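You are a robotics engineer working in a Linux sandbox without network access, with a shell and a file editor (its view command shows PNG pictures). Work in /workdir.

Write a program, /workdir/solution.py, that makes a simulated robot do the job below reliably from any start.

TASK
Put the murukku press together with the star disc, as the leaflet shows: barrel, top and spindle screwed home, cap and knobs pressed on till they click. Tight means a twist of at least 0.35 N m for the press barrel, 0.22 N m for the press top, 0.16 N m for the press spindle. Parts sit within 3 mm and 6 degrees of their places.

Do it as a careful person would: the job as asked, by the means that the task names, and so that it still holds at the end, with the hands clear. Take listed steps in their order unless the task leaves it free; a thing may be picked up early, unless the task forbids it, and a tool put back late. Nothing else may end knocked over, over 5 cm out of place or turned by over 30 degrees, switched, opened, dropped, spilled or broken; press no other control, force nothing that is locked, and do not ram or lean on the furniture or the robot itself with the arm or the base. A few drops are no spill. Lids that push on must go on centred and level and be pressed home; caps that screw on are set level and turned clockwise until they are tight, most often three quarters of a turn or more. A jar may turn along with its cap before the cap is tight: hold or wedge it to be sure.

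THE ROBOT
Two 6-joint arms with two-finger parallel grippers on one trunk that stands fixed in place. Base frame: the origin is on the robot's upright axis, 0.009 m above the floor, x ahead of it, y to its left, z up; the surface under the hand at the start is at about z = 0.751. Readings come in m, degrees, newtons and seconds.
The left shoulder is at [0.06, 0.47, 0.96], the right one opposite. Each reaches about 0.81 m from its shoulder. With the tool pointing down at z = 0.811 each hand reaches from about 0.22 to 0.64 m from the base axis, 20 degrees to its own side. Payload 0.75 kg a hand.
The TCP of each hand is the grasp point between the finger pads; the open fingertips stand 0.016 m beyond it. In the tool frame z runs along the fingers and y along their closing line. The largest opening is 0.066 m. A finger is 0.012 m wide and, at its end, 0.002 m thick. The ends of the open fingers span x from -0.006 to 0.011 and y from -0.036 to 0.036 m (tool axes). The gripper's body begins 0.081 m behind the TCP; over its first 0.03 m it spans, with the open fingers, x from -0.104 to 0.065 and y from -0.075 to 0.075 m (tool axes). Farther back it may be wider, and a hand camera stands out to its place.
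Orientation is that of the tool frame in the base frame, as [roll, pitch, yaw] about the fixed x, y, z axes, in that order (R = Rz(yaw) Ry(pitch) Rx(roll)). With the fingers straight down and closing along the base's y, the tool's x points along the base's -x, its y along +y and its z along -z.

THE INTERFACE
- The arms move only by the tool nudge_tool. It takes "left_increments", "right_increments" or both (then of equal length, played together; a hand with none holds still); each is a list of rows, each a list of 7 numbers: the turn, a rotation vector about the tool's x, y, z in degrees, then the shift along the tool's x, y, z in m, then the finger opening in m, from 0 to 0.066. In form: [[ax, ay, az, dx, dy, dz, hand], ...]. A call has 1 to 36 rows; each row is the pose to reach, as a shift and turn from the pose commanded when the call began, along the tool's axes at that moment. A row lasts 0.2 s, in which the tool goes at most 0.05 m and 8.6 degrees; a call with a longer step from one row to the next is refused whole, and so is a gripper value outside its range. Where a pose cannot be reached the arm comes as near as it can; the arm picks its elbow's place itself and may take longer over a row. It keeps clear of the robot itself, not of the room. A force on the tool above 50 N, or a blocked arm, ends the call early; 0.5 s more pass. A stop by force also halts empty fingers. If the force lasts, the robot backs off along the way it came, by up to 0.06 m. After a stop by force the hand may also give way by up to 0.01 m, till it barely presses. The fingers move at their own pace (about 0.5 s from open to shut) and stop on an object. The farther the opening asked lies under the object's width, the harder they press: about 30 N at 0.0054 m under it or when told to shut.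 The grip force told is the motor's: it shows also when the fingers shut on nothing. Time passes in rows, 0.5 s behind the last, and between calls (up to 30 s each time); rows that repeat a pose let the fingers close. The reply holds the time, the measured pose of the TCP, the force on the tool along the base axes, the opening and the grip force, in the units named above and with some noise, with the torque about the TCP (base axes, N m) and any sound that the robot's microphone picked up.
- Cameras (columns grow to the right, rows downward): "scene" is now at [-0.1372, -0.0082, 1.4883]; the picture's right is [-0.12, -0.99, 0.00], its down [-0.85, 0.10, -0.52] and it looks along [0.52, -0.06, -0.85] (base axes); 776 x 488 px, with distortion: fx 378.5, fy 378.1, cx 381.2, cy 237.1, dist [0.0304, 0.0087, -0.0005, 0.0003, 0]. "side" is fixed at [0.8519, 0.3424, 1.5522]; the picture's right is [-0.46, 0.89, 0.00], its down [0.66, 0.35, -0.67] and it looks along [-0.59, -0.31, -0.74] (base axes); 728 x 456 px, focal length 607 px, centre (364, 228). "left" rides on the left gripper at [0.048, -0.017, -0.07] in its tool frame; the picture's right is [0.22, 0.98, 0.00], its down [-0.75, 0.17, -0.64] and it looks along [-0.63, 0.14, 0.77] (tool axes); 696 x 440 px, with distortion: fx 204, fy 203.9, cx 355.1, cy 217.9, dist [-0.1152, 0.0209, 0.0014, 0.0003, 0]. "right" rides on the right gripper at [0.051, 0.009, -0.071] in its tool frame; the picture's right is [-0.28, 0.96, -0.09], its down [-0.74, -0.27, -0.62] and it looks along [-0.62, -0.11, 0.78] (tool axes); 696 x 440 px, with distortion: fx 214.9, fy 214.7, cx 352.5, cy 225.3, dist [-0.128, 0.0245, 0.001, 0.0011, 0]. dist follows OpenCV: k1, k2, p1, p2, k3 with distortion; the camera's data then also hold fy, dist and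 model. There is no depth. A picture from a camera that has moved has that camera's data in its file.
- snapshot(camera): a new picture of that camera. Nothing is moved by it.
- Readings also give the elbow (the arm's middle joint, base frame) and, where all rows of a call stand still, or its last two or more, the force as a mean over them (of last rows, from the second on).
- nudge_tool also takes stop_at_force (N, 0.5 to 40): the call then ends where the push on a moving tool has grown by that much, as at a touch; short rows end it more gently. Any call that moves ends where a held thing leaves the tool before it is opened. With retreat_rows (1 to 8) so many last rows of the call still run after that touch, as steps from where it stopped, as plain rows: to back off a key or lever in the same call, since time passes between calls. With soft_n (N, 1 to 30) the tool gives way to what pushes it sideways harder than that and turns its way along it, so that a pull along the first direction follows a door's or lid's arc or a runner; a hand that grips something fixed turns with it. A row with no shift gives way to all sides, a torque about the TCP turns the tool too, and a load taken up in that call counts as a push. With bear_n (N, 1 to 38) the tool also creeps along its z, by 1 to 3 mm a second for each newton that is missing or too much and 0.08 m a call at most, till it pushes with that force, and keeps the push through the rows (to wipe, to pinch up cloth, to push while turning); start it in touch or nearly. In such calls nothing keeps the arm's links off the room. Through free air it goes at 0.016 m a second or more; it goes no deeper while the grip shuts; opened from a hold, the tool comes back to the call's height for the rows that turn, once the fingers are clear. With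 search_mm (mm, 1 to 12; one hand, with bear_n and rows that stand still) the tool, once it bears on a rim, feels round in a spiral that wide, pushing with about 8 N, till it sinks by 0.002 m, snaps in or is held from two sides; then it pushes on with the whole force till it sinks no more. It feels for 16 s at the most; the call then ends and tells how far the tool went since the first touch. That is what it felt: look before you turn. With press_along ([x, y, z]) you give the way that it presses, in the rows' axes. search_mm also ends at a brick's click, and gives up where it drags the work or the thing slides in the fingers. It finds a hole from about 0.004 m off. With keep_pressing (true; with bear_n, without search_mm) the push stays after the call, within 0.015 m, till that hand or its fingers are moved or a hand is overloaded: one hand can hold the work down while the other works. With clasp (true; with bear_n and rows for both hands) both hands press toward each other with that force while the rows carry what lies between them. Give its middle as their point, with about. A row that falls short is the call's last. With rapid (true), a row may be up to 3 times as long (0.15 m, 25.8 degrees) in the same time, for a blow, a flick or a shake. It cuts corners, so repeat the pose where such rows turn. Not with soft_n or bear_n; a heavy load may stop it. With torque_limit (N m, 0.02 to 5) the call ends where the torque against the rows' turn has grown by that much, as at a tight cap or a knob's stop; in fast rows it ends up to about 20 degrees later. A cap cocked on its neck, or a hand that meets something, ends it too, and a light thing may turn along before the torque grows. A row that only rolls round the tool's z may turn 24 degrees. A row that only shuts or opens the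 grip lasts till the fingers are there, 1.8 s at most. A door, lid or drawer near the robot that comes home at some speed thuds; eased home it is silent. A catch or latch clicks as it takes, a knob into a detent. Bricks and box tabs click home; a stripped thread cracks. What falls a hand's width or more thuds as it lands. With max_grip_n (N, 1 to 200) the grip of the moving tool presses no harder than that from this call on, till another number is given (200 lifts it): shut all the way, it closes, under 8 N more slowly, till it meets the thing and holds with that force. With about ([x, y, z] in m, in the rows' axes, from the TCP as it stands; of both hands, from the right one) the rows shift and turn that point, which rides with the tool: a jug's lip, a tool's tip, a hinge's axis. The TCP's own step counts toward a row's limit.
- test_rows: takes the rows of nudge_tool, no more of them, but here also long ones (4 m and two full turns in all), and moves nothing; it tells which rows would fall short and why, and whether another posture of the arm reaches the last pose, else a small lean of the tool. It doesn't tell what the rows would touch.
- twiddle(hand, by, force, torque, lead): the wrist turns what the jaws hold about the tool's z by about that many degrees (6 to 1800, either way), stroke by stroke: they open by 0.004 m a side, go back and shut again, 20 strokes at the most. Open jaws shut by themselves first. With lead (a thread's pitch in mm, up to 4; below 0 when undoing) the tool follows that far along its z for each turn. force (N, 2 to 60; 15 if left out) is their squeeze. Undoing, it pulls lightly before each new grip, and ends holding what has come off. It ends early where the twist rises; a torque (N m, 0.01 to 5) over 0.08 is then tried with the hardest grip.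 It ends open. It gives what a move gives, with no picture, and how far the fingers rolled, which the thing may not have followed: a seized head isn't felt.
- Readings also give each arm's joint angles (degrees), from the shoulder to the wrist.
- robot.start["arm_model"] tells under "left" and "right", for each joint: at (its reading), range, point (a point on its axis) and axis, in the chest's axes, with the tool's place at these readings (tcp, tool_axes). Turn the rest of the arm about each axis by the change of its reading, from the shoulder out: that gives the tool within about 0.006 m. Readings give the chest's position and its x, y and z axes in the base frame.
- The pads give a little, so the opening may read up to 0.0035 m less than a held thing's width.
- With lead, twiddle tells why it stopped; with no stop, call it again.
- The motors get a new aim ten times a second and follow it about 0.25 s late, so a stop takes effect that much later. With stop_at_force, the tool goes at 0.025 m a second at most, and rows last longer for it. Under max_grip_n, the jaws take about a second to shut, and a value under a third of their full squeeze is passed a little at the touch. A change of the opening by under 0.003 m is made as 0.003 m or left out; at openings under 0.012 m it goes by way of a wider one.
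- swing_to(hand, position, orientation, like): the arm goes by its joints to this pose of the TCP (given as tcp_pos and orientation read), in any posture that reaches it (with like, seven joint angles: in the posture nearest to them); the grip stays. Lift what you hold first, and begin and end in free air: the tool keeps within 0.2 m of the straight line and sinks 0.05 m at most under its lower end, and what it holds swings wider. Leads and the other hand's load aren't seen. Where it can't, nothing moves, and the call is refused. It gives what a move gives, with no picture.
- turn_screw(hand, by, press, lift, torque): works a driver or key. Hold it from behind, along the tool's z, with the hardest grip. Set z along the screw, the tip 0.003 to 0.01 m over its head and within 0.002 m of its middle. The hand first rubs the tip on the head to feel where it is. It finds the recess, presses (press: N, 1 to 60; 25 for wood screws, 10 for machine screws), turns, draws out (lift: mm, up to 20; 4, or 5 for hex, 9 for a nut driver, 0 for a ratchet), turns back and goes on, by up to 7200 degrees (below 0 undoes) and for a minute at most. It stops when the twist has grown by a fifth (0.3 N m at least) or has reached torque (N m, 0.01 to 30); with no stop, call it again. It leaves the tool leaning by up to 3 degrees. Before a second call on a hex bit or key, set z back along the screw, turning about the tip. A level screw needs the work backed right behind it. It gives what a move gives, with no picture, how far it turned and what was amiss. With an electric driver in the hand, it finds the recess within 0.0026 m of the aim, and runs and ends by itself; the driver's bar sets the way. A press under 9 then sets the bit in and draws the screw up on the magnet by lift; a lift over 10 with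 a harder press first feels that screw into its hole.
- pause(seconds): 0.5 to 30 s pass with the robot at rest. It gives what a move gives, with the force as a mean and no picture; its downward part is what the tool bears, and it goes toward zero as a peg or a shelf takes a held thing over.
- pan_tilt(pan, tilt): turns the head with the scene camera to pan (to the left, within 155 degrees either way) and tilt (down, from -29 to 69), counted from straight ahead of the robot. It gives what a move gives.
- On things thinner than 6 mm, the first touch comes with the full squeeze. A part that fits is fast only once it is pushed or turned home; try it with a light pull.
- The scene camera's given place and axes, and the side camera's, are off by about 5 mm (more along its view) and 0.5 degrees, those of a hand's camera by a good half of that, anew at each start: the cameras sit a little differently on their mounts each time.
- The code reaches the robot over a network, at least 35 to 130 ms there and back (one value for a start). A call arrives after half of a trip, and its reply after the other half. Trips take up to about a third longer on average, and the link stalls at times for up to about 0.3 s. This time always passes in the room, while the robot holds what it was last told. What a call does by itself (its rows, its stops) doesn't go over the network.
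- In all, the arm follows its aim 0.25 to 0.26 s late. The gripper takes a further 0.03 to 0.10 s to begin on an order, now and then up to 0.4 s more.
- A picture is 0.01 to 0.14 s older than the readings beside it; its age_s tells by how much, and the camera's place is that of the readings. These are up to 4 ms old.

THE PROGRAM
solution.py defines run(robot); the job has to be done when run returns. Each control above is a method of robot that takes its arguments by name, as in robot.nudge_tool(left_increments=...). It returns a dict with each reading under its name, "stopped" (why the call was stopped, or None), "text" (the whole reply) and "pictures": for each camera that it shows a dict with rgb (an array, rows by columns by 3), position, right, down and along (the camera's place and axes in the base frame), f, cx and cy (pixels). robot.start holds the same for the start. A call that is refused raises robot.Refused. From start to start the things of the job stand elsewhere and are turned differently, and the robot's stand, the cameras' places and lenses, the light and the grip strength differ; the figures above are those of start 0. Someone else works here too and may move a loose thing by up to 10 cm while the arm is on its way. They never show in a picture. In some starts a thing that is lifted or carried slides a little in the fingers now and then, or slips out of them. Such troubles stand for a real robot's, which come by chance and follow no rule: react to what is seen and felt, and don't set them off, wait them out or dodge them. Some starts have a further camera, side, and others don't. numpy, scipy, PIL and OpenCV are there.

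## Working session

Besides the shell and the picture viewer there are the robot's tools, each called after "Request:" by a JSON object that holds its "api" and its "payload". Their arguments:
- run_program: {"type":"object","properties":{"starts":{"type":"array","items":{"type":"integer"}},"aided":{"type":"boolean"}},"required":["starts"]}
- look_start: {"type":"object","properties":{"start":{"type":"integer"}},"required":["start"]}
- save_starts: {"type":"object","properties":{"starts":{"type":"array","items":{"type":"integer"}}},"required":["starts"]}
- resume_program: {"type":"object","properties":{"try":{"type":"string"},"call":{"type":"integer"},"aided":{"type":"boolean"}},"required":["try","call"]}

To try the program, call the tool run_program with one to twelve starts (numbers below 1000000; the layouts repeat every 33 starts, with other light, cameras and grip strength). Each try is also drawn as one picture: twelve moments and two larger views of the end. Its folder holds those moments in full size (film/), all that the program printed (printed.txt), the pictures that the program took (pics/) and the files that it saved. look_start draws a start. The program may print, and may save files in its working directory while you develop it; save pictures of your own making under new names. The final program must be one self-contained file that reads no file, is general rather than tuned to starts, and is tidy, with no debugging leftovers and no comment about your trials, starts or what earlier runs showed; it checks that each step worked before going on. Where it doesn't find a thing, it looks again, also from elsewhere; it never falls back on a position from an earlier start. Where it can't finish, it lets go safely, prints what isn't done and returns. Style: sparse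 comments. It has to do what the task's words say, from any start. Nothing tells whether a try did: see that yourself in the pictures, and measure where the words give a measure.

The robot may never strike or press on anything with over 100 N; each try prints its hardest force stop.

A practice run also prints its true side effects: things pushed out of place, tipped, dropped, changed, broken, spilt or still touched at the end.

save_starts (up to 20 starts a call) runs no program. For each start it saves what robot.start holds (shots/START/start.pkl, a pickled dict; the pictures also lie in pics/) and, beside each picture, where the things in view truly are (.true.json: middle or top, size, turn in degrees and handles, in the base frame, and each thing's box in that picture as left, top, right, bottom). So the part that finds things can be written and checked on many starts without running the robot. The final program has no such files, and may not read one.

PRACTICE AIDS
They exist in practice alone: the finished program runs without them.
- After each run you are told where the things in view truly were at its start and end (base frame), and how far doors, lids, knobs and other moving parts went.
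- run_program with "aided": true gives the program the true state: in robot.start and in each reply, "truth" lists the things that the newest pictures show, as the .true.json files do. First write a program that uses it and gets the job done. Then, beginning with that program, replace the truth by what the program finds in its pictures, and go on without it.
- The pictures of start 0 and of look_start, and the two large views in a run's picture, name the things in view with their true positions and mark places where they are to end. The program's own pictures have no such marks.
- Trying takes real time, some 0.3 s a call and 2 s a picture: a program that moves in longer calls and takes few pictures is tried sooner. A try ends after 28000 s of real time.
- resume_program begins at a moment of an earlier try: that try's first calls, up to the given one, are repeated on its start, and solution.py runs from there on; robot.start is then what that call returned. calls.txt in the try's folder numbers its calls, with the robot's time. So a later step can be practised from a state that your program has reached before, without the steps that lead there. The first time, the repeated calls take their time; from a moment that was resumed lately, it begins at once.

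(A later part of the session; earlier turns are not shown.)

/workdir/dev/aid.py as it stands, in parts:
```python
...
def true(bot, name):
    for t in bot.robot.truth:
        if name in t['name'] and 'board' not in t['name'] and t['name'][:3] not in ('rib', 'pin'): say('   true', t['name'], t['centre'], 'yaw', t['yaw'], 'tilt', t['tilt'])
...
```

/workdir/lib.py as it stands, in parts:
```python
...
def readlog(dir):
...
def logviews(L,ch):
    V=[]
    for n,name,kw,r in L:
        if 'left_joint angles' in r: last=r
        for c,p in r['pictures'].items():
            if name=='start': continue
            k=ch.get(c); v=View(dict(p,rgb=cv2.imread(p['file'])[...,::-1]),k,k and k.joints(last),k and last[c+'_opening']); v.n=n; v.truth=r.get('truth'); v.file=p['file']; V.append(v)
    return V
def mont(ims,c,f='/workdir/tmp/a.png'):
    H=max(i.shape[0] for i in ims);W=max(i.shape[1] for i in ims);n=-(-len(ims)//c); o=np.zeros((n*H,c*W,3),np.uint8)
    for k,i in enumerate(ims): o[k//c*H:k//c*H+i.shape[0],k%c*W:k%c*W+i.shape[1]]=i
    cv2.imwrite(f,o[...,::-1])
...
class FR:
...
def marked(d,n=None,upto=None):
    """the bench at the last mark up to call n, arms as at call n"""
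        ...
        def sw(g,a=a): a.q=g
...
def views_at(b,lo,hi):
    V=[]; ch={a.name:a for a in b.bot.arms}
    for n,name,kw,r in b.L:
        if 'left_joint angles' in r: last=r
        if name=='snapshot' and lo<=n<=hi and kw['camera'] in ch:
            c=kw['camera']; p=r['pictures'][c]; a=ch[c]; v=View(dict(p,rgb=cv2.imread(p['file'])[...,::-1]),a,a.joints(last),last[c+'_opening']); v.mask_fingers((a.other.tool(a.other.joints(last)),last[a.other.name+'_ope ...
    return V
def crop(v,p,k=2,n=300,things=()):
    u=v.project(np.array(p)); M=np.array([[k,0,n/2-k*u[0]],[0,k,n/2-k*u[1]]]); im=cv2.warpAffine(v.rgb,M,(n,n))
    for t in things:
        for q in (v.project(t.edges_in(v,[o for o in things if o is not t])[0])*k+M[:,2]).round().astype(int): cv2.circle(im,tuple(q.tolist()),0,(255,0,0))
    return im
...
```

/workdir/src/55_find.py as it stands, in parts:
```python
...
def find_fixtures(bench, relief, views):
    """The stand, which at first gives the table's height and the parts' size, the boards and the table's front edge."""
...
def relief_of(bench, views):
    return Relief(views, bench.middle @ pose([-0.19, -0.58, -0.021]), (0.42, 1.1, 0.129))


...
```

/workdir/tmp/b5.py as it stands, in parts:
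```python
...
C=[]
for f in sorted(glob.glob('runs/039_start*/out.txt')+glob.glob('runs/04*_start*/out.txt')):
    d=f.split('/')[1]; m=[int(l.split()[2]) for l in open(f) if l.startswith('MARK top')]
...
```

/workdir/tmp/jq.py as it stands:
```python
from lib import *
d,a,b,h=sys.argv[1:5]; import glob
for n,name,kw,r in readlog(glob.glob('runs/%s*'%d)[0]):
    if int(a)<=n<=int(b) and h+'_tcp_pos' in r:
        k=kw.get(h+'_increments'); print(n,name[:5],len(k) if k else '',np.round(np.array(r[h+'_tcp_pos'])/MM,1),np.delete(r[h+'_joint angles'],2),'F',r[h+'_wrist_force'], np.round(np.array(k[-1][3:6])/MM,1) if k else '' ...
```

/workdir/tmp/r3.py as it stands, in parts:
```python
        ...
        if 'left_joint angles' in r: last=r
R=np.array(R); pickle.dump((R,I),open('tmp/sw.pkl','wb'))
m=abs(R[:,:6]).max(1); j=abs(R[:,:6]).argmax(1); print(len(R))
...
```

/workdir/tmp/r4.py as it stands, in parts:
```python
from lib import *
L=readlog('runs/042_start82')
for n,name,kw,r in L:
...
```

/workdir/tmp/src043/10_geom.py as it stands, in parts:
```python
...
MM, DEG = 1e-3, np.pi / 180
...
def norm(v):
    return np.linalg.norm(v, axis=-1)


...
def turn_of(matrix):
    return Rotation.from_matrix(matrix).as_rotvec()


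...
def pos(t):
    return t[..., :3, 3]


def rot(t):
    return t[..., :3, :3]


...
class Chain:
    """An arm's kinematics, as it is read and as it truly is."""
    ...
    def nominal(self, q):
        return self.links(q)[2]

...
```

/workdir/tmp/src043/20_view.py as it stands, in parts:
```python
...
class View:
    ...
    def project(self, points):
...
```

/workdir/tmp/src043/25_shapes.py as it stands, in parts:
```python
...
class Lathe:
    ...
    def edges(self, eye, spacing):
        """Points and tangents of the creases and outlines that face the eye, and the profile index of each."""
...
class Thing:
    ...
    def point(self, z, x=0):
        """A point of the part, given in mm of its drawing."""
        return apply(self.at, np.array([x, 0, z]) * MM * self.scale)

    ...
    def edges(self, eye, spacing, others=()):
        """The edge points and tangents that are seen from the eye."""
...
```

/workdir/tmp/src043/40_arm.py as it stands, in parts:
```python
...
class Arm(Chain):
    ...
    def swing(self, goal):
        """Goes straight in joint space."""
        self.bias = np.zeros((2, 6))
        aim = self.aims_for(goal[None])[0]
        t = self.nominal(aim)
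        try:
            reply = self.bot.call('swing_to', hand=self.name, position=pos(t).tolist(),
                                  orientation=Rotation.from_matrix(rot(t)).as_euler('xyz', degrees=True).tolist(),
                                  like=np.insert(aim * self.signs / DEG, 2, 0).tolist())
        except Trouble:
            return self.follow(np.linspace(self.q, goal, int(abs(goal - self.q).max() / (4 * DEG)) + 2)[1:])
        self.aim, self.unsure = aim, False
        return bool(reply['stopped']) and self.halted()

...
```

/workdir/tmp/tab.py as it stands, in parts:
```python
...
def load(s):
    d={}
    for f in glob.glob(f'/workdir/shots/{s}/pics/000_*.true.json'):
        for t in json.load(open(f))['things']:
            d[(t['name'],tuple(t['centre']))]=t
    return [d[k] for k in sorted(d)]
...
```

View /workdir/runs/043_start24/film.png

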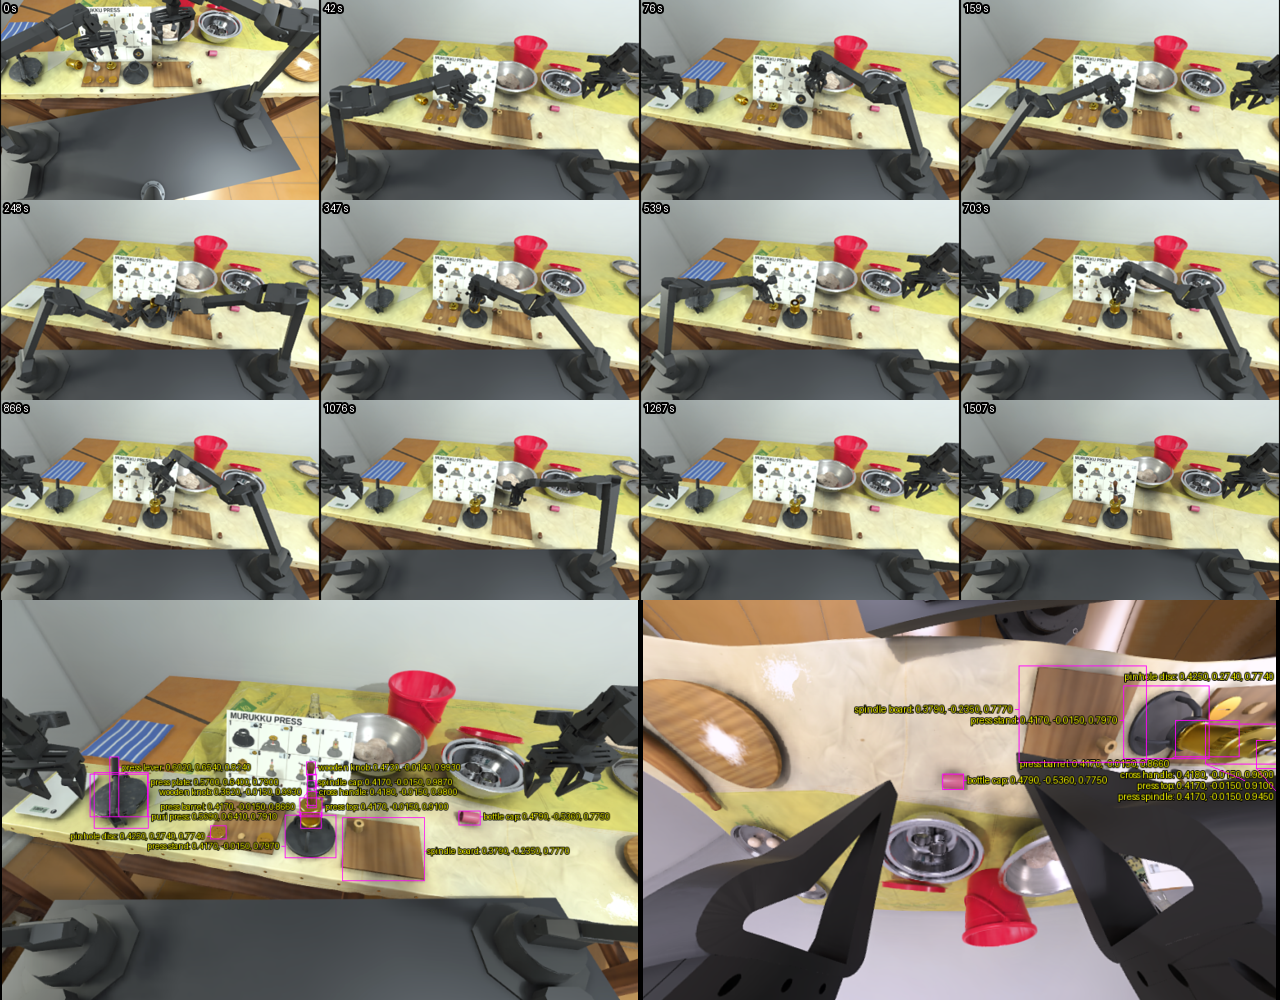

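```bash
cd /workdir; ls runs/043_start24/ runs/043_start24/film; ./show 043_start24 'watch\|down\|   press\|settled\|likel\|twist\|stroke\|push\|load\|fits\|  at\|grip' | cut -c1-110
```

```text
runs/043_start24/:
calls.txt
film
film.png
log.pkl
mark_125.pkl
mark_329.pkl
mark_385.pkl
mark_524.pkl
mark_698.pkl
mark_763.pkl
mark_817.pkl
mark_902.pkl
mark_92.pkl
mark_981.pkl
out.txt
pics
printed.txt
solution.py

runs/043_start24/film:
00_0s.png
01_42s.png
02_76s.png
03_159s.png
04_248s.png
05_347s.png
06_539s.png
07_703s.png
08_866s.png
09_1076s.png
10_1267s.png
11_1507s.png
## /workdir/runs/043_start24/out.txt
barrel 0.575
handle 0.585
knob 0.588
spindle 0.669
stars (0.506 3.21 0.278)
FOUND True 91
MARK survey 92 clock 118 real 237 cpu 48 mem 317
==== disc
 grasp 1.31 left (1.2 47.5 3.5) 10 False
 INSPECT 120 0.369 -0.207 8.54e-07 0.74
MARK disc 125 clock 163 real 320 cpu 54 mem 317
==== barrel
 grasp 1.95 left (48 50 9) 90 False
 route -11.5
 INSPECT 241 1.91 7.76 2.41e-06 0.328
 TIGHT 0.644
 INSPECT 323 0.266 0.185 0 0.518
MARK barrel 329 clock 469 real 804 cpu 79 mem 317
==== piston
 grasp 0.621 left (65 20 6) 30 False
 INSPECT 380 0.907 0.985 1.21e-06 0.589
MARK piston 385 clock 534 real 898 cpu 86 mem 317
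==== top
 grasp 0.262 left (27 26 4) 30 False
 INSPECT 424 0.513 6.81 0 0.471
 TIGHT 0.5
 INSPECT 519 0.19 0.075 0 0.515
MARK top 524 clock 766 real 1324 cpu 97 mem 317
==== spindle
 grasp 0.281 right (55 22 4) 40 False
 INSPECT 568 0.762 23.5 0 0.623
 TIGHT 0.305
 INSPECT 690 0.201 1.06 0 0.451
MARK spindle 698 clock 1070 real 1869 cpu 110 mem 317
==== handle
 grasp 2.42 right (8.5 21.8 2) 20 False
 INSPECT 740 0.437 8.26 1.8 0.498
 INSPECT 758 0.183 -0.213 1.12 0.479
MARK handle 763 clock 1202 real 2103 cpu 160 mem 317
==== cap
 grasp 0.933 left (7 17.6 3) 30 False
 INSPECT 811 0.353 -1.09 0 0.522
MARK cap 817 clock 1265 real 2208 cpu 166 mem 317
==== knob
 grasp 1.64 right (20.5 22.8 5) 90 False
 INSPECT 875 0.48 1.64 8.54e-07 0.571
 pinch right [ 0.3 1. -0.2] 38.4 snap
 INSPECT 896 0.475 0.163 8.54e-07 0.632
MARK knob 902 clock 1384 real 2383 cpu 181 mem 317
==== knob
 grasp 10.5 right (20.5 22.8 5) 30 False
 route -5.66
 route -5.66
 grasp 11.2 right (20.5 22.8 2.5) 30 False
 grasp 16.2 right (20.5 22.8 2.5) 30 False
 route -8.73
 route -8.7
 INSPECT 957 1.43 1.47 1.21e-06 0.599
 pinch right [ 0.2 0.1 -0.2] 38.4 snap
 INSPECT 976 0.473 0.403 1.21e-06 0.655
MARK knob 981 clock 1506 real 2604 cpu 196 mem 317
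ALL DONE
```

```bash
cd /workdir && ./show 043_start27 'down\|   press\|fits' | sed -n '/==== barrel/,$p' | cut -c1-130 | head -60; grep -h -A12 '"big kneading bowl"' shots/*/pics/*.true.json | tr -d ' \n' | cut -c1-300
```

```text
==== barrel
 grasp 1.66 left (48 50 9) 90 False
 likeliest 1 0.42 0.503 0.319 [ 6.4 -2.4 -0.9]
 grasp 1.81 left (48 50 9) 90 False
 likeliest 0 0.516 0.516 0.352 [-0. -0.2 0. ]
 likeliest 0 0.528 0.528 0.384 [-0.1 0. -0.1]
 at [ 0.4 -0.1 0.6] 2.4
 grip -1.06
STOPPED 144 stopped (left hand): the arm was blocked; the commanded pose is now th
 watch right 0.155 22 90 15 0.0102 0.981
 likeliest 3 0.401 0.454 0.104 [-0.3 0.6 -0.6]
 load 157 [-0. 1.4 20.2] 1.08
 likeliest 0 0.408 0.408 0.382 [0.4 0.4 0.6]
 load 160 [ 0.2 -0.9 5.4] 0.467
 settled True [-0.4 -0.1 2.2]
 likeliest 0 0.43 0.43 0.432 [-0.4 -0.1 -0.2]
 load 173 [-0.2 -0.6 -4.4] 0.183
 likeliest 0 0.411 0.411 0.414 [-0.7 -1. 0.2]
 INSPECT 179 1.14 5.74 0 0.411
 strokes right 120 24
TROUBLE 210 the fingers did not close on it
 watch left 0.155 22 30 15 0.00336 1
 watch right 0.155 22 0 35 6.19e-08 1
 likeliest 0 0.245 0.245 0.247 [ 0.4 -2. -6.9]
 INSPECT 227 1.98 -0.918 0 0.245
barrel 0.208
knob 0.618
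knob 0.573
stars (0.528 0.14)
FOUND False 306
barrel 0.218
knob 0.619
knob 0.56
stars (0.711 0.153)
FOUND False 382
TROUBLE 382 it is not to be seen
barrel 0.0906
knob 0.606
knob 0.527
stars (0.204 0.22)
FOUND False 462
barrel 0.0408
knob 0.551
knob 0.549
stars (0.151 0.27)
FOUND False 537
TROUBLE 537 it is not to be seen
TROUBLE 543 it is not to be seen
TROUBLE 549 it is not to be seen
TROUBLE 555 it is not to be seen
TROUBLE 561 it is not to be seen
 say('====', kind); Fitting(bench, kind).carry_out(); mark(bench, kind) File "solution.py", line 2206, in carry_out raise Trouble(
{"time_s":0.0,"things":[{"name":"pressstand","centre":[0.423,0.034,0.793],"size":[0.151,0.151,0.077],"yaw":-95.0,"tilt":0,"foot_top_z":[0.754,0.831],"box":[240,134,312,207]},{"name":"stardisc","centre":[0.373,0.252,0.772],"size":[0.048,0.048,0.003],"yaw":77.0,"tilt":0,"foot_top_z":[0.77,0.773],"box"
```

```bash
cd /workdir && ./py tmp/jq.py 043_start27 141 149 left;  ./py tmp/jq.py 043_start27 183 212 right; python - <<'E'
import json,glob
for f in glob.glob('/workdir/shots/*/pics/*.true.json')[:30]:
    for t in json.load(open(f))['things']:
        if 'bowl' in t['name'] or 'puri' in t['name'] or 'lever' in t['name']: print(t['name'],t['size'],t['foot_top_z'])
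    if 'bowl' in open(f).read(): break
E
cat tmp/pics.py; ls runs/043_start27/pics | sed -n '30,50p' | tr '\n' ' '
```

```text
141 nudge 2 [584.8 277.8 807.8] [19.4 54.3 51.   2.2 77.2 87.5] F [-1.8, 0.5, 2.4] [-0.8 -1.4  3.6]
142 nudge 2 [585.4 277.7 807.4] [19.4 54.3 51.1  2.1 76.9 87.5] F [-2.3, 1.8, 7.6] [-0. -0.  0.]
143 nudge 9 [584.3 278.2 848.4] [19.3 51.9 47.8  2.1 83.3 88.1] F [3.0, -1.7, -9.8] [  0.7  -3.6 -79.3]
144 swing  [566.5 285.5 900.2] [19.3 51.6 39.   2.  99.  89. ] F [8.1, -2.6, -1.6] 
145 swing  [566.2 285.5 901. ] [19.3 51.6 38.8  2.  99.2 89. ] F [3.0, -1.9, -3.3] 
146 nudge 3 [547.8 293.4 957.9] [ 19.1  45.   40.3   2.1 104.7  89.2] F [20.1, -7.2, -1.7] [  1.9  33.7 -66.5]
147 swing  [546.8 293.4 958.5] [ 19.2  44.9  40.4   2.1 104.8  89.3] F [1.1, 0.6, -8.2] 
148 nudge 36 [580.8  67.4 909.7] [37.4 37.8 76.3  4.4 15.8 31.5] F [14.0, -9.1, -7.4] [ 200.  -117.    27.9]
149 nudge 23 [484.8  -3.3 971.9] [ 49.2  33.2  99.    5.2 -40.7  -5.1] F [7.9, -8.4, -9.9] [  45.8 -107.8  -63.8]
183 swing  [ 300.4 -500.2 1079.8] [ -7.3 -22.  108.3   0.2  93.8  -7.4] F [6.6, -0.3, 3.5] 
184 swing  [ 300.4 -500.2 1079.8] [ -7.3 -22.  108.3   0.2  93.8  -7.4] F [7.8, 0.2, 2.9] 
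185 nudge 2 [ 300.4 -500.2 1079.8] [ -7.3 -22.  108.3   0.2  93.8  -7.4] F [7.9, -0.3, 3.6] [0. 0. 0.]
186 swing  [481.4  -5.6 948.6] [ 40.9  58.9  18.5  21.9  89.5 -60.2] F [-4.4, -4.0, 0.1] 
187 nudge 9 [485.4   4.8 933.4] [ 41.2  54.8  30.4  23.2  78.7 -65.3] F [-21.2, -20.6, 25.9] [30.3 -3.9 67. ]
188 nudge 2 [487.8   6.3 932.9] [ 41.2  54.3  31.7  23.2  76.8 -65.5] F [4.5, 2.7, 42.0] [ 8.7  1.7 10.4]
189 nudge 2 [487.6   6.2 932.6] [ 41.2  54.   32.2  23.1  76.4 -65.5] F [5.2, 2.8, 45.4] [4.5 0.8 3.5]
190 nudge 2 [487.4   5.9 932.2] [ 41.3  53.6  33.   22.9  76.  -65.5] F [5.9, 1.6, 46.1] [2.3 0.8 1.1]
191 nudge 2 [473.7   7.7 901. ] [ 42.4  55.8  34.   22.4  76.9 -62.6] F [-2.4, 2.8, 32.8] [0. 0. 0.]
192 nudge 2 [486.   -3.7 883.4] [ 41.3  57.4  33.6  20.8  76.6 -64.1] F [7.6, 3.4, 1.7] [0. 0. 0.]
193 nudge 3 [483.6  -0.2 885.3] [ 41.3  58.2  32.1  22.   77.6 -64.8] F [-16.2, -16.1, 2.8] [ 3.6 -1.6 10.8]
194 nudge 2 [485.3   1.3 884.9] [ 41.3  59.3  30.   22.1  78.4 -64.9] F [-15.3, -15.9, 2.9] [ 1.3 -1.5  0.5]
195 nudge 2 [485.5   1.4 885. ] [ 41.2  59.6  29.5  22.3  78.8 -64.9] F [-7.0, -7.4, 3.0] [ 1.2 -0.9 -0.2]
196 nudge 2 [486.    1.4 885.1] [ 41.1  59.9  28.8  22.4  79.2 -64.8] F [-0.8, -1.8, 3.7] [ 1.2 -0.8 -0.2]
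197 nudge 2 [487.4  -2.2 885.8] [ 40.7  60.   28.4  22.6  79.9 -64.4] F [-5.7, -9.4, 8.9] [0. 0. 0.]
198 nudge 2 [489.2  -1.5 883.1] [ 40.7  59.9  29.2  22.4  78.8 -64.5] F [9.7, 5.3, 10.3] [0. 0. 0.]
199 nudge 3 [484.6  -0.4 884.8] [ 41.1  59.2  30.2  22.3  78.9 -64.5] F [13.8, 9.2, -1.5] [-16.1   3.5 -23.1]
200 nudge 2 [483.6   2.  885.5] [ 41.5  58.9  30.7  21.9  78.1 -64.3] F [17.6, 14.2, -0.5] [-0.8 -2.9 -1.1]
201 nudge 2 [483.6   1.5 885.4] [ 41.4  58.1  32.3  22.3  77.1 -64.8] F [15.8, 14.5, 1.0] [ 4.9 -4.  -2.6]
202 nudge 2 [484.2   1.  885.6] [ 41.2  57.8  32.9  22.6  76.6 -64.8] F [16.1, 14.9, 1.7] [ 3.  -0.4  1. ]
203 nudge 2 [482.    1.8 891.5] [ 41.4  57.3  32.8  22.7  77.3 -63.9] F [5.2, 5.0, 1.8] [0. 0. 0.]
204 nudge 2 [487.   -0.5 893.6] [ 40.9  57.2  32.7  22.5  77.  -64.4] F [4.5, 4.7, -0.3] [0. 0. 0.]
205 nudge 3 [486.7  -1.9 886.8] [ 41.   59.   30.1  22.1  78.9 -64.5] F [-0.7, -0.7, 3.2] [11.9  5.6 23.8]
206 nudge 2 [485.9  -2.1 884.3] [ 40.9  60.   28.7  22.2  80.  -64.6] F [-14.9, -12.7, -1.3] [-0.7  0.5 -0.4]
207 nudge 2 [486.7  -1.1 885.2] [ 40.9  60.6  27.3  22.2  80.6 -64.4] F [-15.4, -12.1, -0.6] [-1.6 -1.1 -2.1]
208 nudge 2 [489.   -0.9 883. ] [ 40.8  61.   27.   22.2  80.2 -64.4] F [14.7, 10.6, 8.5] [-0.6 -0.8 -1.8]
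209 nudge 2 [484.3  -1.5 885.7] [ 41.   60.8  26.7  22.3  81.6 -64.1] F [-0.4, -2.3, 9.8] [0. 0. 0.]
210 nudge 2 [489.5  -1.2 883.6] [ 40.9  61.1  26.6  22.   80.5 -64.5] F [15.2, 10.2, 8.3] [0. 0. 0.]
211 nudge  [489.5  -1.2 883.6] [ 40.9  61.1  26.7  22.   80.5 -64.5] F [15.6, 10.0, 7.9] 
212 nudge  [489.5  -1.2 883.6] [ 40.9  61.1  26.7  22.   80.4 -64.5] F [12.6, 9.0, 7.0] 
big kneading bowl [0.375, 0.375, 0.118] [0.752, 0.871]
from lib import *
import glob
L=readlog(sorted(glob.glob('runs/%s*'%sys.argv[1]))[0]); f=float(sys.argv[2]); ims=[]
for n in sys.argv[3:]:
    for l in L:
        if l[0]==int(n):
            for p in l[3]['pictures'].values(): ims.append(cv2.resize(cv2.imread(p['file'])[...,::-1],None,fx=f,fy=f,interpolation=cv2.INTER_AREA))
mont(ims,min(len(ims),2 if f>.55 else 3))
041_left.png 044_left.json 044_left.png 048_left.json 048_left.png 051_left.json 051_left.png 055_left.json 055_left.png 060_right.json 060_right.png 063_right.json 063_right.png 067_right.json 067_right.png 070_right.json 070_right.png 074_right.json 074_right.png 077_right.json 077_right.png 
```

```bash
cd /workdir && cat > tmp/b11.py <<'E'
from lib import *
b=marked('043_start27',227); ims=[]
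for v in views_at(b,176,179)+views_at(b,222,227): ims.append(crop(v,b.press[0].point(100),1.5,300))
mont(ims,4)
E
./py tmp/b11.py; ./show 043_start29 'down\|fits\|likel' | sed -n '/MARK handle/,$p' | cut -c1-110 | head -100
```

```text
MARK handle 745 clock 1218 real 1931 cpu 172 mem 325
==== cap
 grasp 1.14 right (7 17.6 3) 20 False
 at [-0.5 -0.8 -0.8] 2.9
 grip 0.393
 watch left 0.13 22 -180 15 0.103 0.963
 press 0.396 0.396 2 [0.4 0.3] [0.6 0.6]
 load 765 [-0.1 -0.7 23.4] 0.217
 press 0.401 0.401 2 [-0. -0.2] [0.6 0.5]
 load 768 [-0.9 -0.2 6.5] 0.36
 settled True [-0.3 0.1 2.5]
 press 0.385 0.385 2 [ 0. -0.1] [0.6 0.9]
 load 779 [ 0.2 0.7 -5.7] 0.978
 push 3 [0. 0. 0.] 4.2 
 push 7 [ 0.2 -1. -0.1] 6.07 
 push 11 [-0.2 -1.1 -0.2] 8.53 
 push 15 [-0.3 -1.3 -0.4] 12.8 
 push 19 [-0.4 -1.3 -0.5] 16.3 
 push 23 [ 0.2 -1.8 -1.3] 19.2 snap
 press 0.408 0.408 2 [-0. 0.1] [0.6 0.2]
 INSPECT 791 0.675 -0.913 0 0.558
MARK cap 797 clock 1284 real 2049 cpu 180 mem 325
==== knob
 grasp 1.61 right (20.5 22.8 5) 90 False
 at [ 0.6 -0.3 0.3] 3.6
 grip -0.314
 watch left 0.13 22 -90 15 0.179 0.981
 press 0.326 0.326 2 [-0. -0.5] [0.2 0.8]
 load 818 [-1.9 -3.2 23.4] 4.28
 press 0.323 0.323 2 [ 0. -0.] [0.3 0.4]
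 load 821 [-0.2 -0.3 5.6] 0.237
 settled True [-0. 0.3 2.8]
 press 0.303 0.303 2 [0.1 0. ] [0.7 0.9]
 load 834 [ -0.6 0.2 -14.2] 0.528
 press 0.339 0.339 2 [-0.1 0. ] [0.1 1.1]
 INSPECT 840 0.186 1.58 0 0.57
 pinch right [1.1 0.9 0.1] 38.2 snap
 watch left 0.13 22 120 15 0.00568 1
 press 0.323 0.323 2 [0.1 0.4] [0.1 0.8]
 INSPECT 859 0.209 0.2 0 0.63
MARK knob 864 clock 1387 real 2195 cpu 193 mem 325
==== knob
 grasp 3.51 right (20.5 22.8 5) 80 False
 at [-0.8 -0.5 0.7] 4.3
 grip -0.114
 watch left 0.13 22 -120 15 0.13 0.981
TROUBLE 884 the press is not where it was
knob 0.58
stars (0.336 0.54)
FOUND True 978
 grasp 1.4 left (20.5 22.8 5) 80 False
 at [ 0.8 -0.4 -0. ] 2
 grip -0.314
 watch right 0.13 22 120 15 0.00937 0.981
 press 0.278 0.278 3 [0.5 0.3] [0.4 0.6]
 load 1000 [-1.1 0.5 24.2] 0.105
 press 0.26 0.276 3 [-0. -0.3] [0.5 0.4]
 load 1003 [-3.7 -3.6 6.4] 0.262
 settled True [0.3 0.1 3.4]
 press 0.301 0.302 2 [-0. -0.1] [0.5 0.7]
 load 1014 [ 0.6 0.7 -15.5] 0.093
 press 0.246 0.246 4 [0.2 0.3] [0.8 0.6]
 INSPECT 1020 2.55 0.088 1.18 0.166
 pinch left [ 0.1 -0.5 -7.9] 2.44 thudpop
 watch right 0.13 22 0 55 0.0132 1
 press 0.182 0.248 4 [-2. 4.9] [0.6 0.4]
 INSPECT 1040 1.01 9.65 0 0.155
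TROUBLE 1040 it is not seen on the press
 watch left 0.13 22 0 55 0.0136 1
 watch right 0.13 34 120 15 5.77e-06 1
 press 0.264 0.267 3 [-0.2 0.4] [0.2 0.1]
 INSPECT 1058 2.08 6.86 0 0.0962
knob 0.411
stars (0.368 0.272)
FOUND True 1138
 grasp 3.1 left (20.5 22.8 2.5) 90 False
 grasp 3.24 left (20.5 22.8 2.5) 90 False
 at [-1. 0.1 -0.5] 17.3
 grip 1.69
 watch right 0.13 22 120 15 0.0125 1
 press 0.288 0.288 3 [ 0.3 -1.7] [0.2 0.3]
 load 1171 [ 4.1 -6.2 33.4] 25.1
 watch right 0.13 22 120 15 0.00272 1
 press 0.208 0.208 4 [-0.1 0.5] [0.3 0.3]
 load 1181 [ 5.7 -2.6 24.7] 0.442
 press 0.147 0.147 4 [0. 0.] [0.5 0.2]
TROUBLE 1184 it is not seen in the fingers
 press 0.154 0.154 4 [-0. 0.] [0.3 0.4]
 load 1186 [-0.3 -0.1 4.1] 0.518
 route -2.21
TROUBLE 1199 stopped in row 6 (left hand): the held thing left the tool; the commanded pose is now the measure
disc 0.234
knob 0.309
stars (0.352)
FOUND False 1283
disc 0.214
knob 0.273
stars (0.525)
FOUND False 1360
TROUBLE 1360 it is not to be seen
```

View /workdir/tmp/a.png

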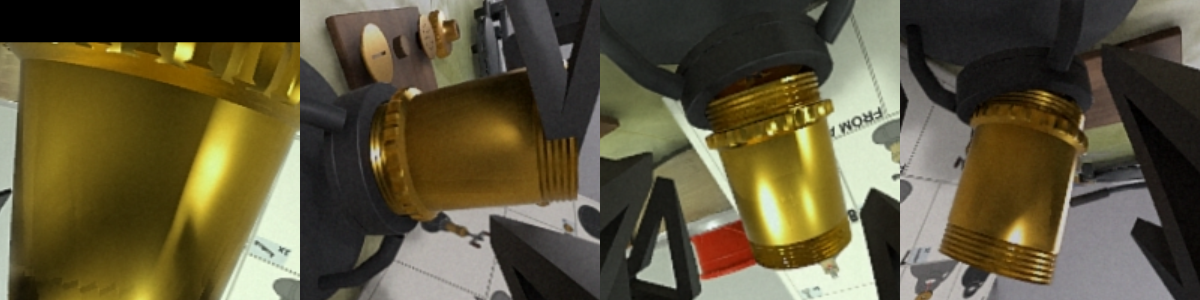

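```bash
cd /workdir && cat > tmp/j2.py <<'E'
from lib import *
d,a,b=sys.argv[1:4]
for n,name,kw,r in readlog('runs/'+d):
    if int(a)<=n<=int(b):
        h=kw.get('hand') or ('left' if 'left_increments' in kw else 'right' if 'right_increments' in kw else '')
        if h: print(n,name[:5],h[0],len(kw.get(h+'_increments','')),np.int32(np.round(np.array(r[h+'_tcp_pos'])/MM)),np.int32(np.round(np.delete(r[h+'_joint angles'],2))),np.int32(np.round(r[h+'_wrist_force'])),round(r[h+'_opening']/MM),r.get('heard') or '',(r['stopped'] or '')[:60])
        elif name=='snapshot': print(n,'snap',kw['camera'])
E
./py tmp/j2.py 043_start29 857 884; cat tmp/r2.py; ./py tmp/pics.py 043_start29 .55 859 868 883 884
```

```text
858 snap left
859 snap right
860 nudge l 2 [ 279 -119 1027] [ 88  54  40 -80  84 -30] [  2 -20   0] 66  
861 swing l 0 [ 269  -88 1120] [ 89  43  43 -79  86 -37] [  1 -18   2] 66  
862 swing l 0 [ 301  501 1080] [ -7 -22 108   0  94  -8] [7 0 3] 66  
863 swing r 0 [ 300 -500 1080] [ -7 -22 108   0  94  -7] [ 1  0 -4] 66  
865 nudge r 2 [ 300 -500 1081] [ -7 -22 108   0  94  -7] [ 2 -1 -2] 46  
866 swing r 0 [ 270 -175  822] [ 57  22 110  -4  57 159] [2 0 4] 46  
868 snap right
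869 nudge r 5 [ 272 -170  798] [ 57  25 109  -5  54 159] [-4 -6  2] 36  
870 snap right
871 nudge r 4 [ 272 -170  781] [ 57  27 110  -5  51 160] [0 0 4] 36  
872 nudge r 2 [ 271 -171  778] [ 57  28 110  -5  51 159] [0 0 4] 36  
873 nudge r 2 [ 272 -172  777] [ 57  28 110  -5  50 160] [-1  0  6] 20  
874 nudge r 9 [ 272 -172  822] [ 57  22 109  -4  57 159] [-1 -1 -6] 20  
875 nudge r 2 [ 274 -195  826] [ 54  19 113  -5  56 157] [ 5  7 -4] 20  
876 swing r 0 [ 272 -241  832] [ 50  13 122  -6  53 153] [ 5  7 -3] 20  
877 swing r 0 [ 231  -94 1022] [ 92   4 129 -97  69 -49] [-1  8 -3] 20  
878 swing r 0 [ 258  -30 1010] [  87   15  115 -100   65  -51] [-1 -7  1] 20  
879 nudge l 2 [ 300  501 1079] [ -7 -22 108   0  94  -7] [7 1 3] 66  
880 swing l 0 [262  96 965] [ 42   5 136 113  53 -19] [ 1 -1  3] 66  
881 swing l 0 [261  26 956] [ 51  14 126 122  47 -21] [-3  6  2] 66  
883 snap left
884 snap right
from lib import *
d,n,side=sys.argv[1],int(sys.argv[2]),int(sys.argv[3])
b=marked(d,n-1); a=b.bot.arms[side]; LL={x[0]:x for x in b.L}; l=LL[n]
q1=a.joints(l[3]); ends=np.array([a.q,q1]); print(ends/DEG, l[3]['clock']-LL[n-1][3]['clock'], l[3].get("text","")[:300] if len(sys.argv)>4 else '')
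print([(t.kind,round(heading_of(rot(t.at)[:,0])/DEG)) for t in b.press if t.kind=='handle'],true_at(b,'handle',n-1)[0]['yaw'],true_at(b,'handle',n)[0]['yaw'])
for s in np.linspace(0,1,21):
    q=ends[0]+s*(ends[1]-ends[0]); P,r=a.balls(q[None],a.opening); D=[(t.distance(P)[0]-r) for t in b.press]; j,k=np.unravel_index(np.argmin(D),np.shape(D))
    print('%.2f'%s,pos(a.tool(q))/MM,'%.1f'%(D[j][k]/MM),b.press[j].kind,apply(inverse(a.tool(q)),P[0,k])/MM)
```

View /workdir/runs/043_start29/film.png

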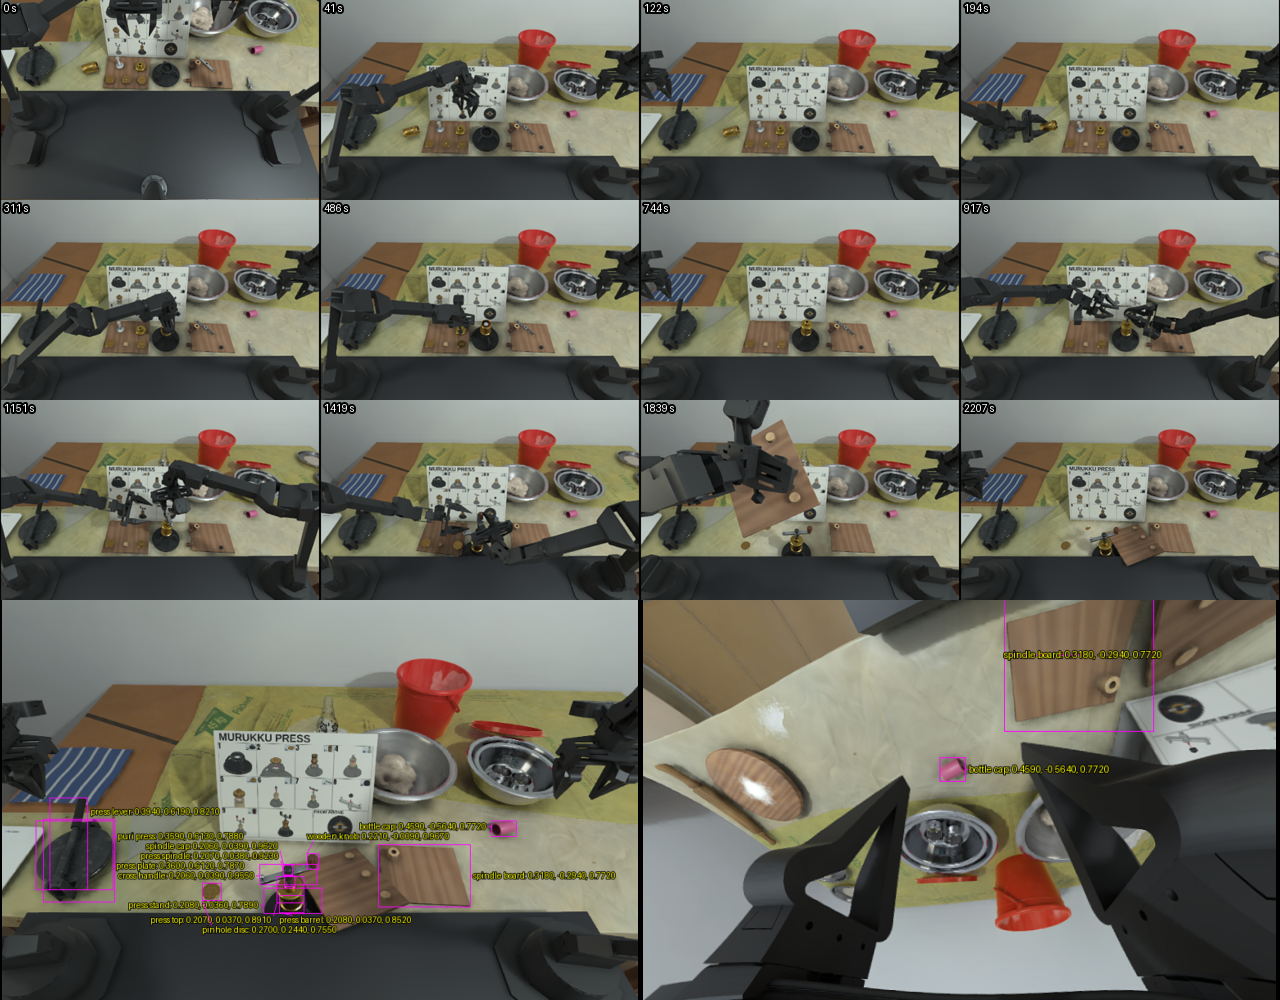

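View /workdir/tmp/a.png

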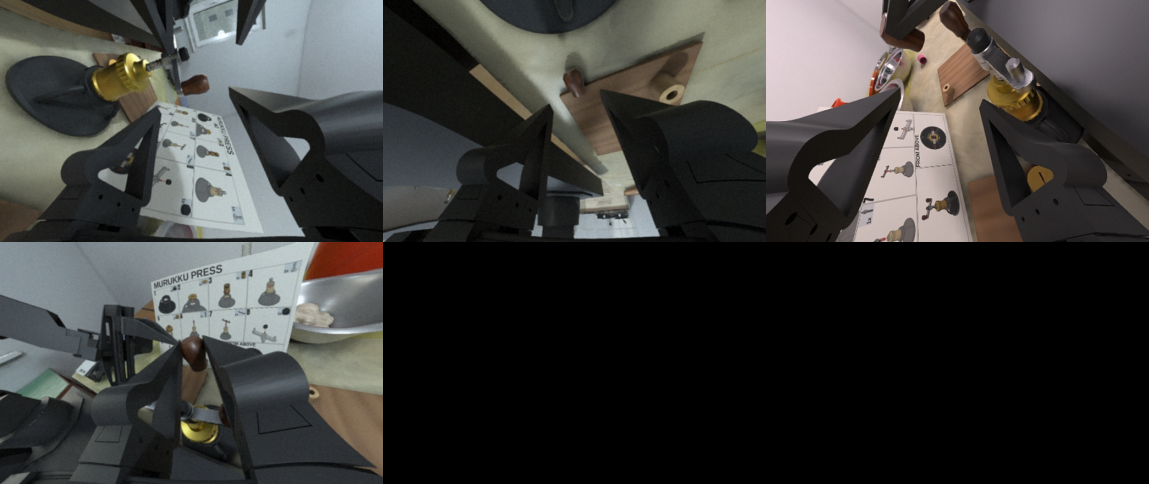

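```bash
cd /workdir && sed -i '/^print(\[(t.kind/d' tmp/r2.py && cp tmp/a.png tmp/keep.png; ./py tmp/r2.py 043_start29 877 1 | awk 'NR<3||NR%2==1' | cut -c1-100; ./py tmp/r2.py 043_start29 878 1 | awk 'NR<3||NR%5==3'| cut -c1-100; ./py tmp/r2.py 043_start29 880 0 | awk 'NR<3||NR>17'| cut -c1-100; ./py tmp/r2.py 043_start29 881 0 | awk 'NR<3||NR%5==3'| cut -c1-100; cp tmp/keep.png tmp/a.png
```

```text
[[ 50.17  12.89 121.7   -5.76  53.3  153.41]
 [ 92.15   3.7  128.63 -96.87  68.81 -49.07]] 4.7000000000000455 
0.00 [ 273.69 -239.4   828.37] 80.9 top [ 47.9   0.  -72.1]
0.10 [ 274.01 -243.7   834.96] 64.9 handle [  21.8   64.8 -106.8]
0.20 [ 277.47 -244.12  844.64] 62.2 knob [   0.    64.8 -106.8]
0.30 [ 282.61 -239.82  857.43] 61.0 knob [ -21.8   64.8 -106.8]
0.40 [ 287.8  -230.38  873.26] 39.0 knob [-101.1   11.1 -104.9]
0.50 [ 291.32 -215.8   891.96] 37.1 cap [-101.1   11.1 -104.9]
0.60 [ 291.52 -196.52  913.27] 52.1 handle [-101.1   11.1 -104.9]
0.70 [ 286.86 -173.42  936.84] 74.4 knob [ -7.51 -17.02  -0.07]
0.80 [ 276.09 -147.74  962.23] 56.0 knob [ -2.3 -12.2  16. ]
0.90 [ 258.3  -121.04  988.95] 60.0 cap [ -2.3 -12.2  16. ]
1.00 [ 232.98  -95.08 1016.43] 75.5 handle [ -2.3 -12.2  16. ]
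[[ 92.15   3.7  128.63 -96.87  68.81 -49.07]
 [ 87.4   14.65 115.45 -99.72  64.6  -50.74]] 1.099999999999909 
0.00 [ 232.98  -95.08 1016.43] 75.5 handle [ -2.3 -12.2  16. ]
0.25 [ 238.82  -78.49 1014.46] 62.0 handle [ -2.3 -12.2  16. ]
0.50 [ 245.33  -62.27 1011.91] 52.6 handle [ -2.3 -12.2  16. ]
0.75 [ 252.5   -46.47 1008.79] 42.1 handle [ -2.3 -11.2  16. ]
1.00 [ 260.3   -31.14 1005.1 ] 37.5 handle [ -5.39 -11.08   7.25]
[[   7.29  -22.02  108.47   -0.02   93.64    7.25]
 [ -41.5     5.35  135.92 -113.43   53.01   19.28]] 3.7000000000000455 
0.75 [ 293.2   145.78 1017.55] 168.4 handle [  2.85 -32.95  16.  ]
0.80 [ 290.68  133.59 1011.22] 153.7 handle [-2.3  34.95 16.  ]
0.85 [ 288.14  122.88 1003.24] 139.4 handle [-2.3  32.95 16.  ]
0.90 [285.46 113.67 993.54] 127.1 handle [-2.3  34.95 16.  ]
0.95 [282.46 106.01 982.09] 116.4 handle [ 2.85 32.95 16.  ]
1.00 [279.02  99.98 968.94] 109.6 handle [ 8.   32.95 16.  ]
[[ -41.5     5.35  135.92 -113.43   53.01   19.28]
 [ -50.9    13.67  125.72 -121.84   46.87   20.87]] 1.0 
0.00 [279.02  99.98 968.94] 109.6 handle [ 8.   32.95 16.  ]
0.25 [280.88  83.07 967.2 ] 92.5 handle [ 8.   32.95 16.  ]
0.50 [281.47  65.85 965.04] 75.5 handle [ 8.   32.95 16.  ]
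0.75 [280.75  48.4  962.42] 58.9 handle [ 8.   32.95 16.  ]
1.00 [278.7   30.82 959.36] 43.4 handle [ 8.   32.95 16.  ]
```

```bash
cd /workdir && cat > tmp/b12.py <<'E'
from lib import *
b=marked('043_start29',884); ims=[]; print(b.press[0].middle,[t.middle for t in b.press[-1:]])
for v in views_at(b,868,870)+views_at(b,883,884):
    im=v.rgb.copy()
    for t in b.press:
        for q in v.project(t.edges(pos(v.pose),.002)[0]).round().astype(int): cv2.circle(im,tuple(q.tolist()),1,(255,0,0))
    ims.append(cv2.resize(im,None,fx=.8,fy=.8,interpolation=cv2.INTER_AREA))
mont(ims,2)
V=views_at(b,900,978); R=relief_of(b,V); find_fixtures(b,R,V); print(b.press[0].middle)
E
./py tmp/b12.py
```

```text
[ 0.31 -0.06  0.79] [array([ 0.34, -0.1 ,  0.96])]
[ 0.23 -0.02  0.79]
```

View /workdir/tmp/a.png

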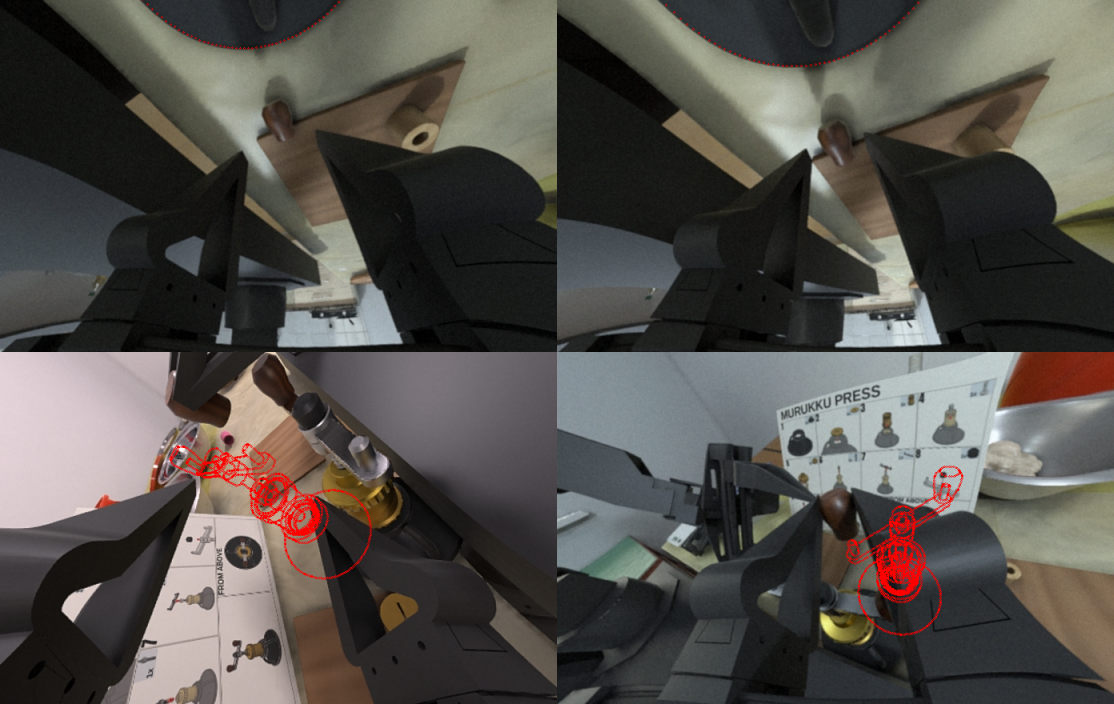

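```bash
cd /workdir && cat > tmp/b13.py <<'E'
from lib import *
import glob
R=[];N=[];texts={}
for d in sorted(glob.glob('runs/04[0-3]_start*')+glob.glob('runs/039_start*')):
    try: L=readlog(d)
    except Exception: continue
    C={h:Chain(L[0][3],h) for h in ('left','right')}; last=None
    for n,name,kw,r in L:
        if name=='swing_to' and last:
            c=C[kw['hand']]; h=kw['hand']; f=lambda r:np.delete(r[h+'_joint angles'],2)*c.signs*DEG
            q0=f(last); q1=np.delete(kw['like'],2)*c.signs*DEG; T=c.nominal(np.linspace(q0,q1,30))
            ang=norm(turn_of(rot(T[1:])@np.swapaxes(rot(T[:-1]),1,2)))
            R.append((r['clock']-last['clock'],abs(q1-q0).max()/DEG,norm(np.diff(pos(T),axis=0)).sum(),ang.sum()/DEG,bool(r['stopped']),lastname=='swing_to' and lasth==h,abs(f(r)-q1).max()/DEG,*(q1-q0)/DEG)); N.append((d[5:],n))
            if (d[5:],n) in (('043_start29',877),('043_start29',880),('042_start82',137)): print(r['text'][:330],kw['like'],R[-1][:4])
        if 'left_joint angles' in r: last,lastname,lasth=r,name,kw.get('hand')
R=np.array(R); pickle.dump((R,N),open('tmp/sw.pkl','wb'))
im=np.full((500,1000,3),255,np.uint8)
for r,nn in zip(R,N):
    if r[5] or r[4]:
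        for x,o in ((r[1]*1.6,0),(r[2]*400,500)): cv2.circle(im,(int(x+o),int(500-r[0]*60)),4 if nn==('043_start29',877) else 1,(255,0,0) if r[4] else (0,0,0))
mont([im],1)
E
./py tmp/b13.py
```

```text
clock: 177.5
left_tcp_pos: [0.5397, 0.0816, 0.8686]
left_orientation: [-179.0, 14.2, 120.9]
left_wrist_force: [-10.8, 10.3, -6.3]
left_wrist_torque: [-0.05, -0.05, -0.07]
left_opening: 0.05
left_gripper_force: 31.4
left_joint angles: [37.0, 52.7, 0.0, 43.5, 6.5, 71.1, -23.7]
left_elbow: [0.279, 0.3051, 1.0951]
right_tcp_pos: [0. [52.39213948316881, 45.260793943666116, 0.0, 45.04353312553652, -27.744064366173127, 42.7274522631355, 34.54003071640051] (3.3000000000000114, np.float64(104.74003071640051), np.float64(0.40575305395132205), np.float64(145.15015883835946))
clock: 1411.0
left_tcp_pos: [0.3, 0.5007, 1.0795]
left_orientation: [-180.0, 0.0, -179.9]
left_wrist_force: [7.6, 0.8, 3.6]
left_wrist_torque: [0.1, -0.26, -0.02]
left_opening: 0.0659
left_gripper_force: 0.0
left_joint angles: [-7.3, -22.0, 0.0, 108.4, 0.0, 93.7, -7.3]
left_elbow: [0.0031, 0.4631, 1.2601]
right_tcp_pos: [0.2312, [92.34745786997104, 2.027137860837695, 0.0, 128.81836583146182, -97.61272763837646, 68.93088203730514, -48.715247576691056] (4.7000000000000455, np.float64(202.11524757669105), np.float64(0.275818007662404), np.float64(289.87500704608436))
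clock: 1416.9
left_tcp_pos: [0.2625, 0.0956, 0.9654]
left_orientation: [-108.7, -32.7, -170.7]
left_wrist_force: [0.9, -0.8, 2.9]
left_wrist_torque: [-0.15, 0.05, -0.18]
left_opening: 0.0659
left_gripper_force: 0.1
left_joint angles: [41.5, 5.3, 0.0, 135.9, 113.4, 53.0, -19.3]
left_elbow: [0.1251, 0.4121, 1.253]
right_tcp_pos: [ [41.743001489335654, 5.372793547020124, 0.0, 135.9932013824221, 113.99976874411612, 52.94048737583755, -19.539309365491544] (3.7000000000000455, np.float64(113.99976874411612), np.float64(0.4432275545968223), np.float64(101.59578521658257))
```

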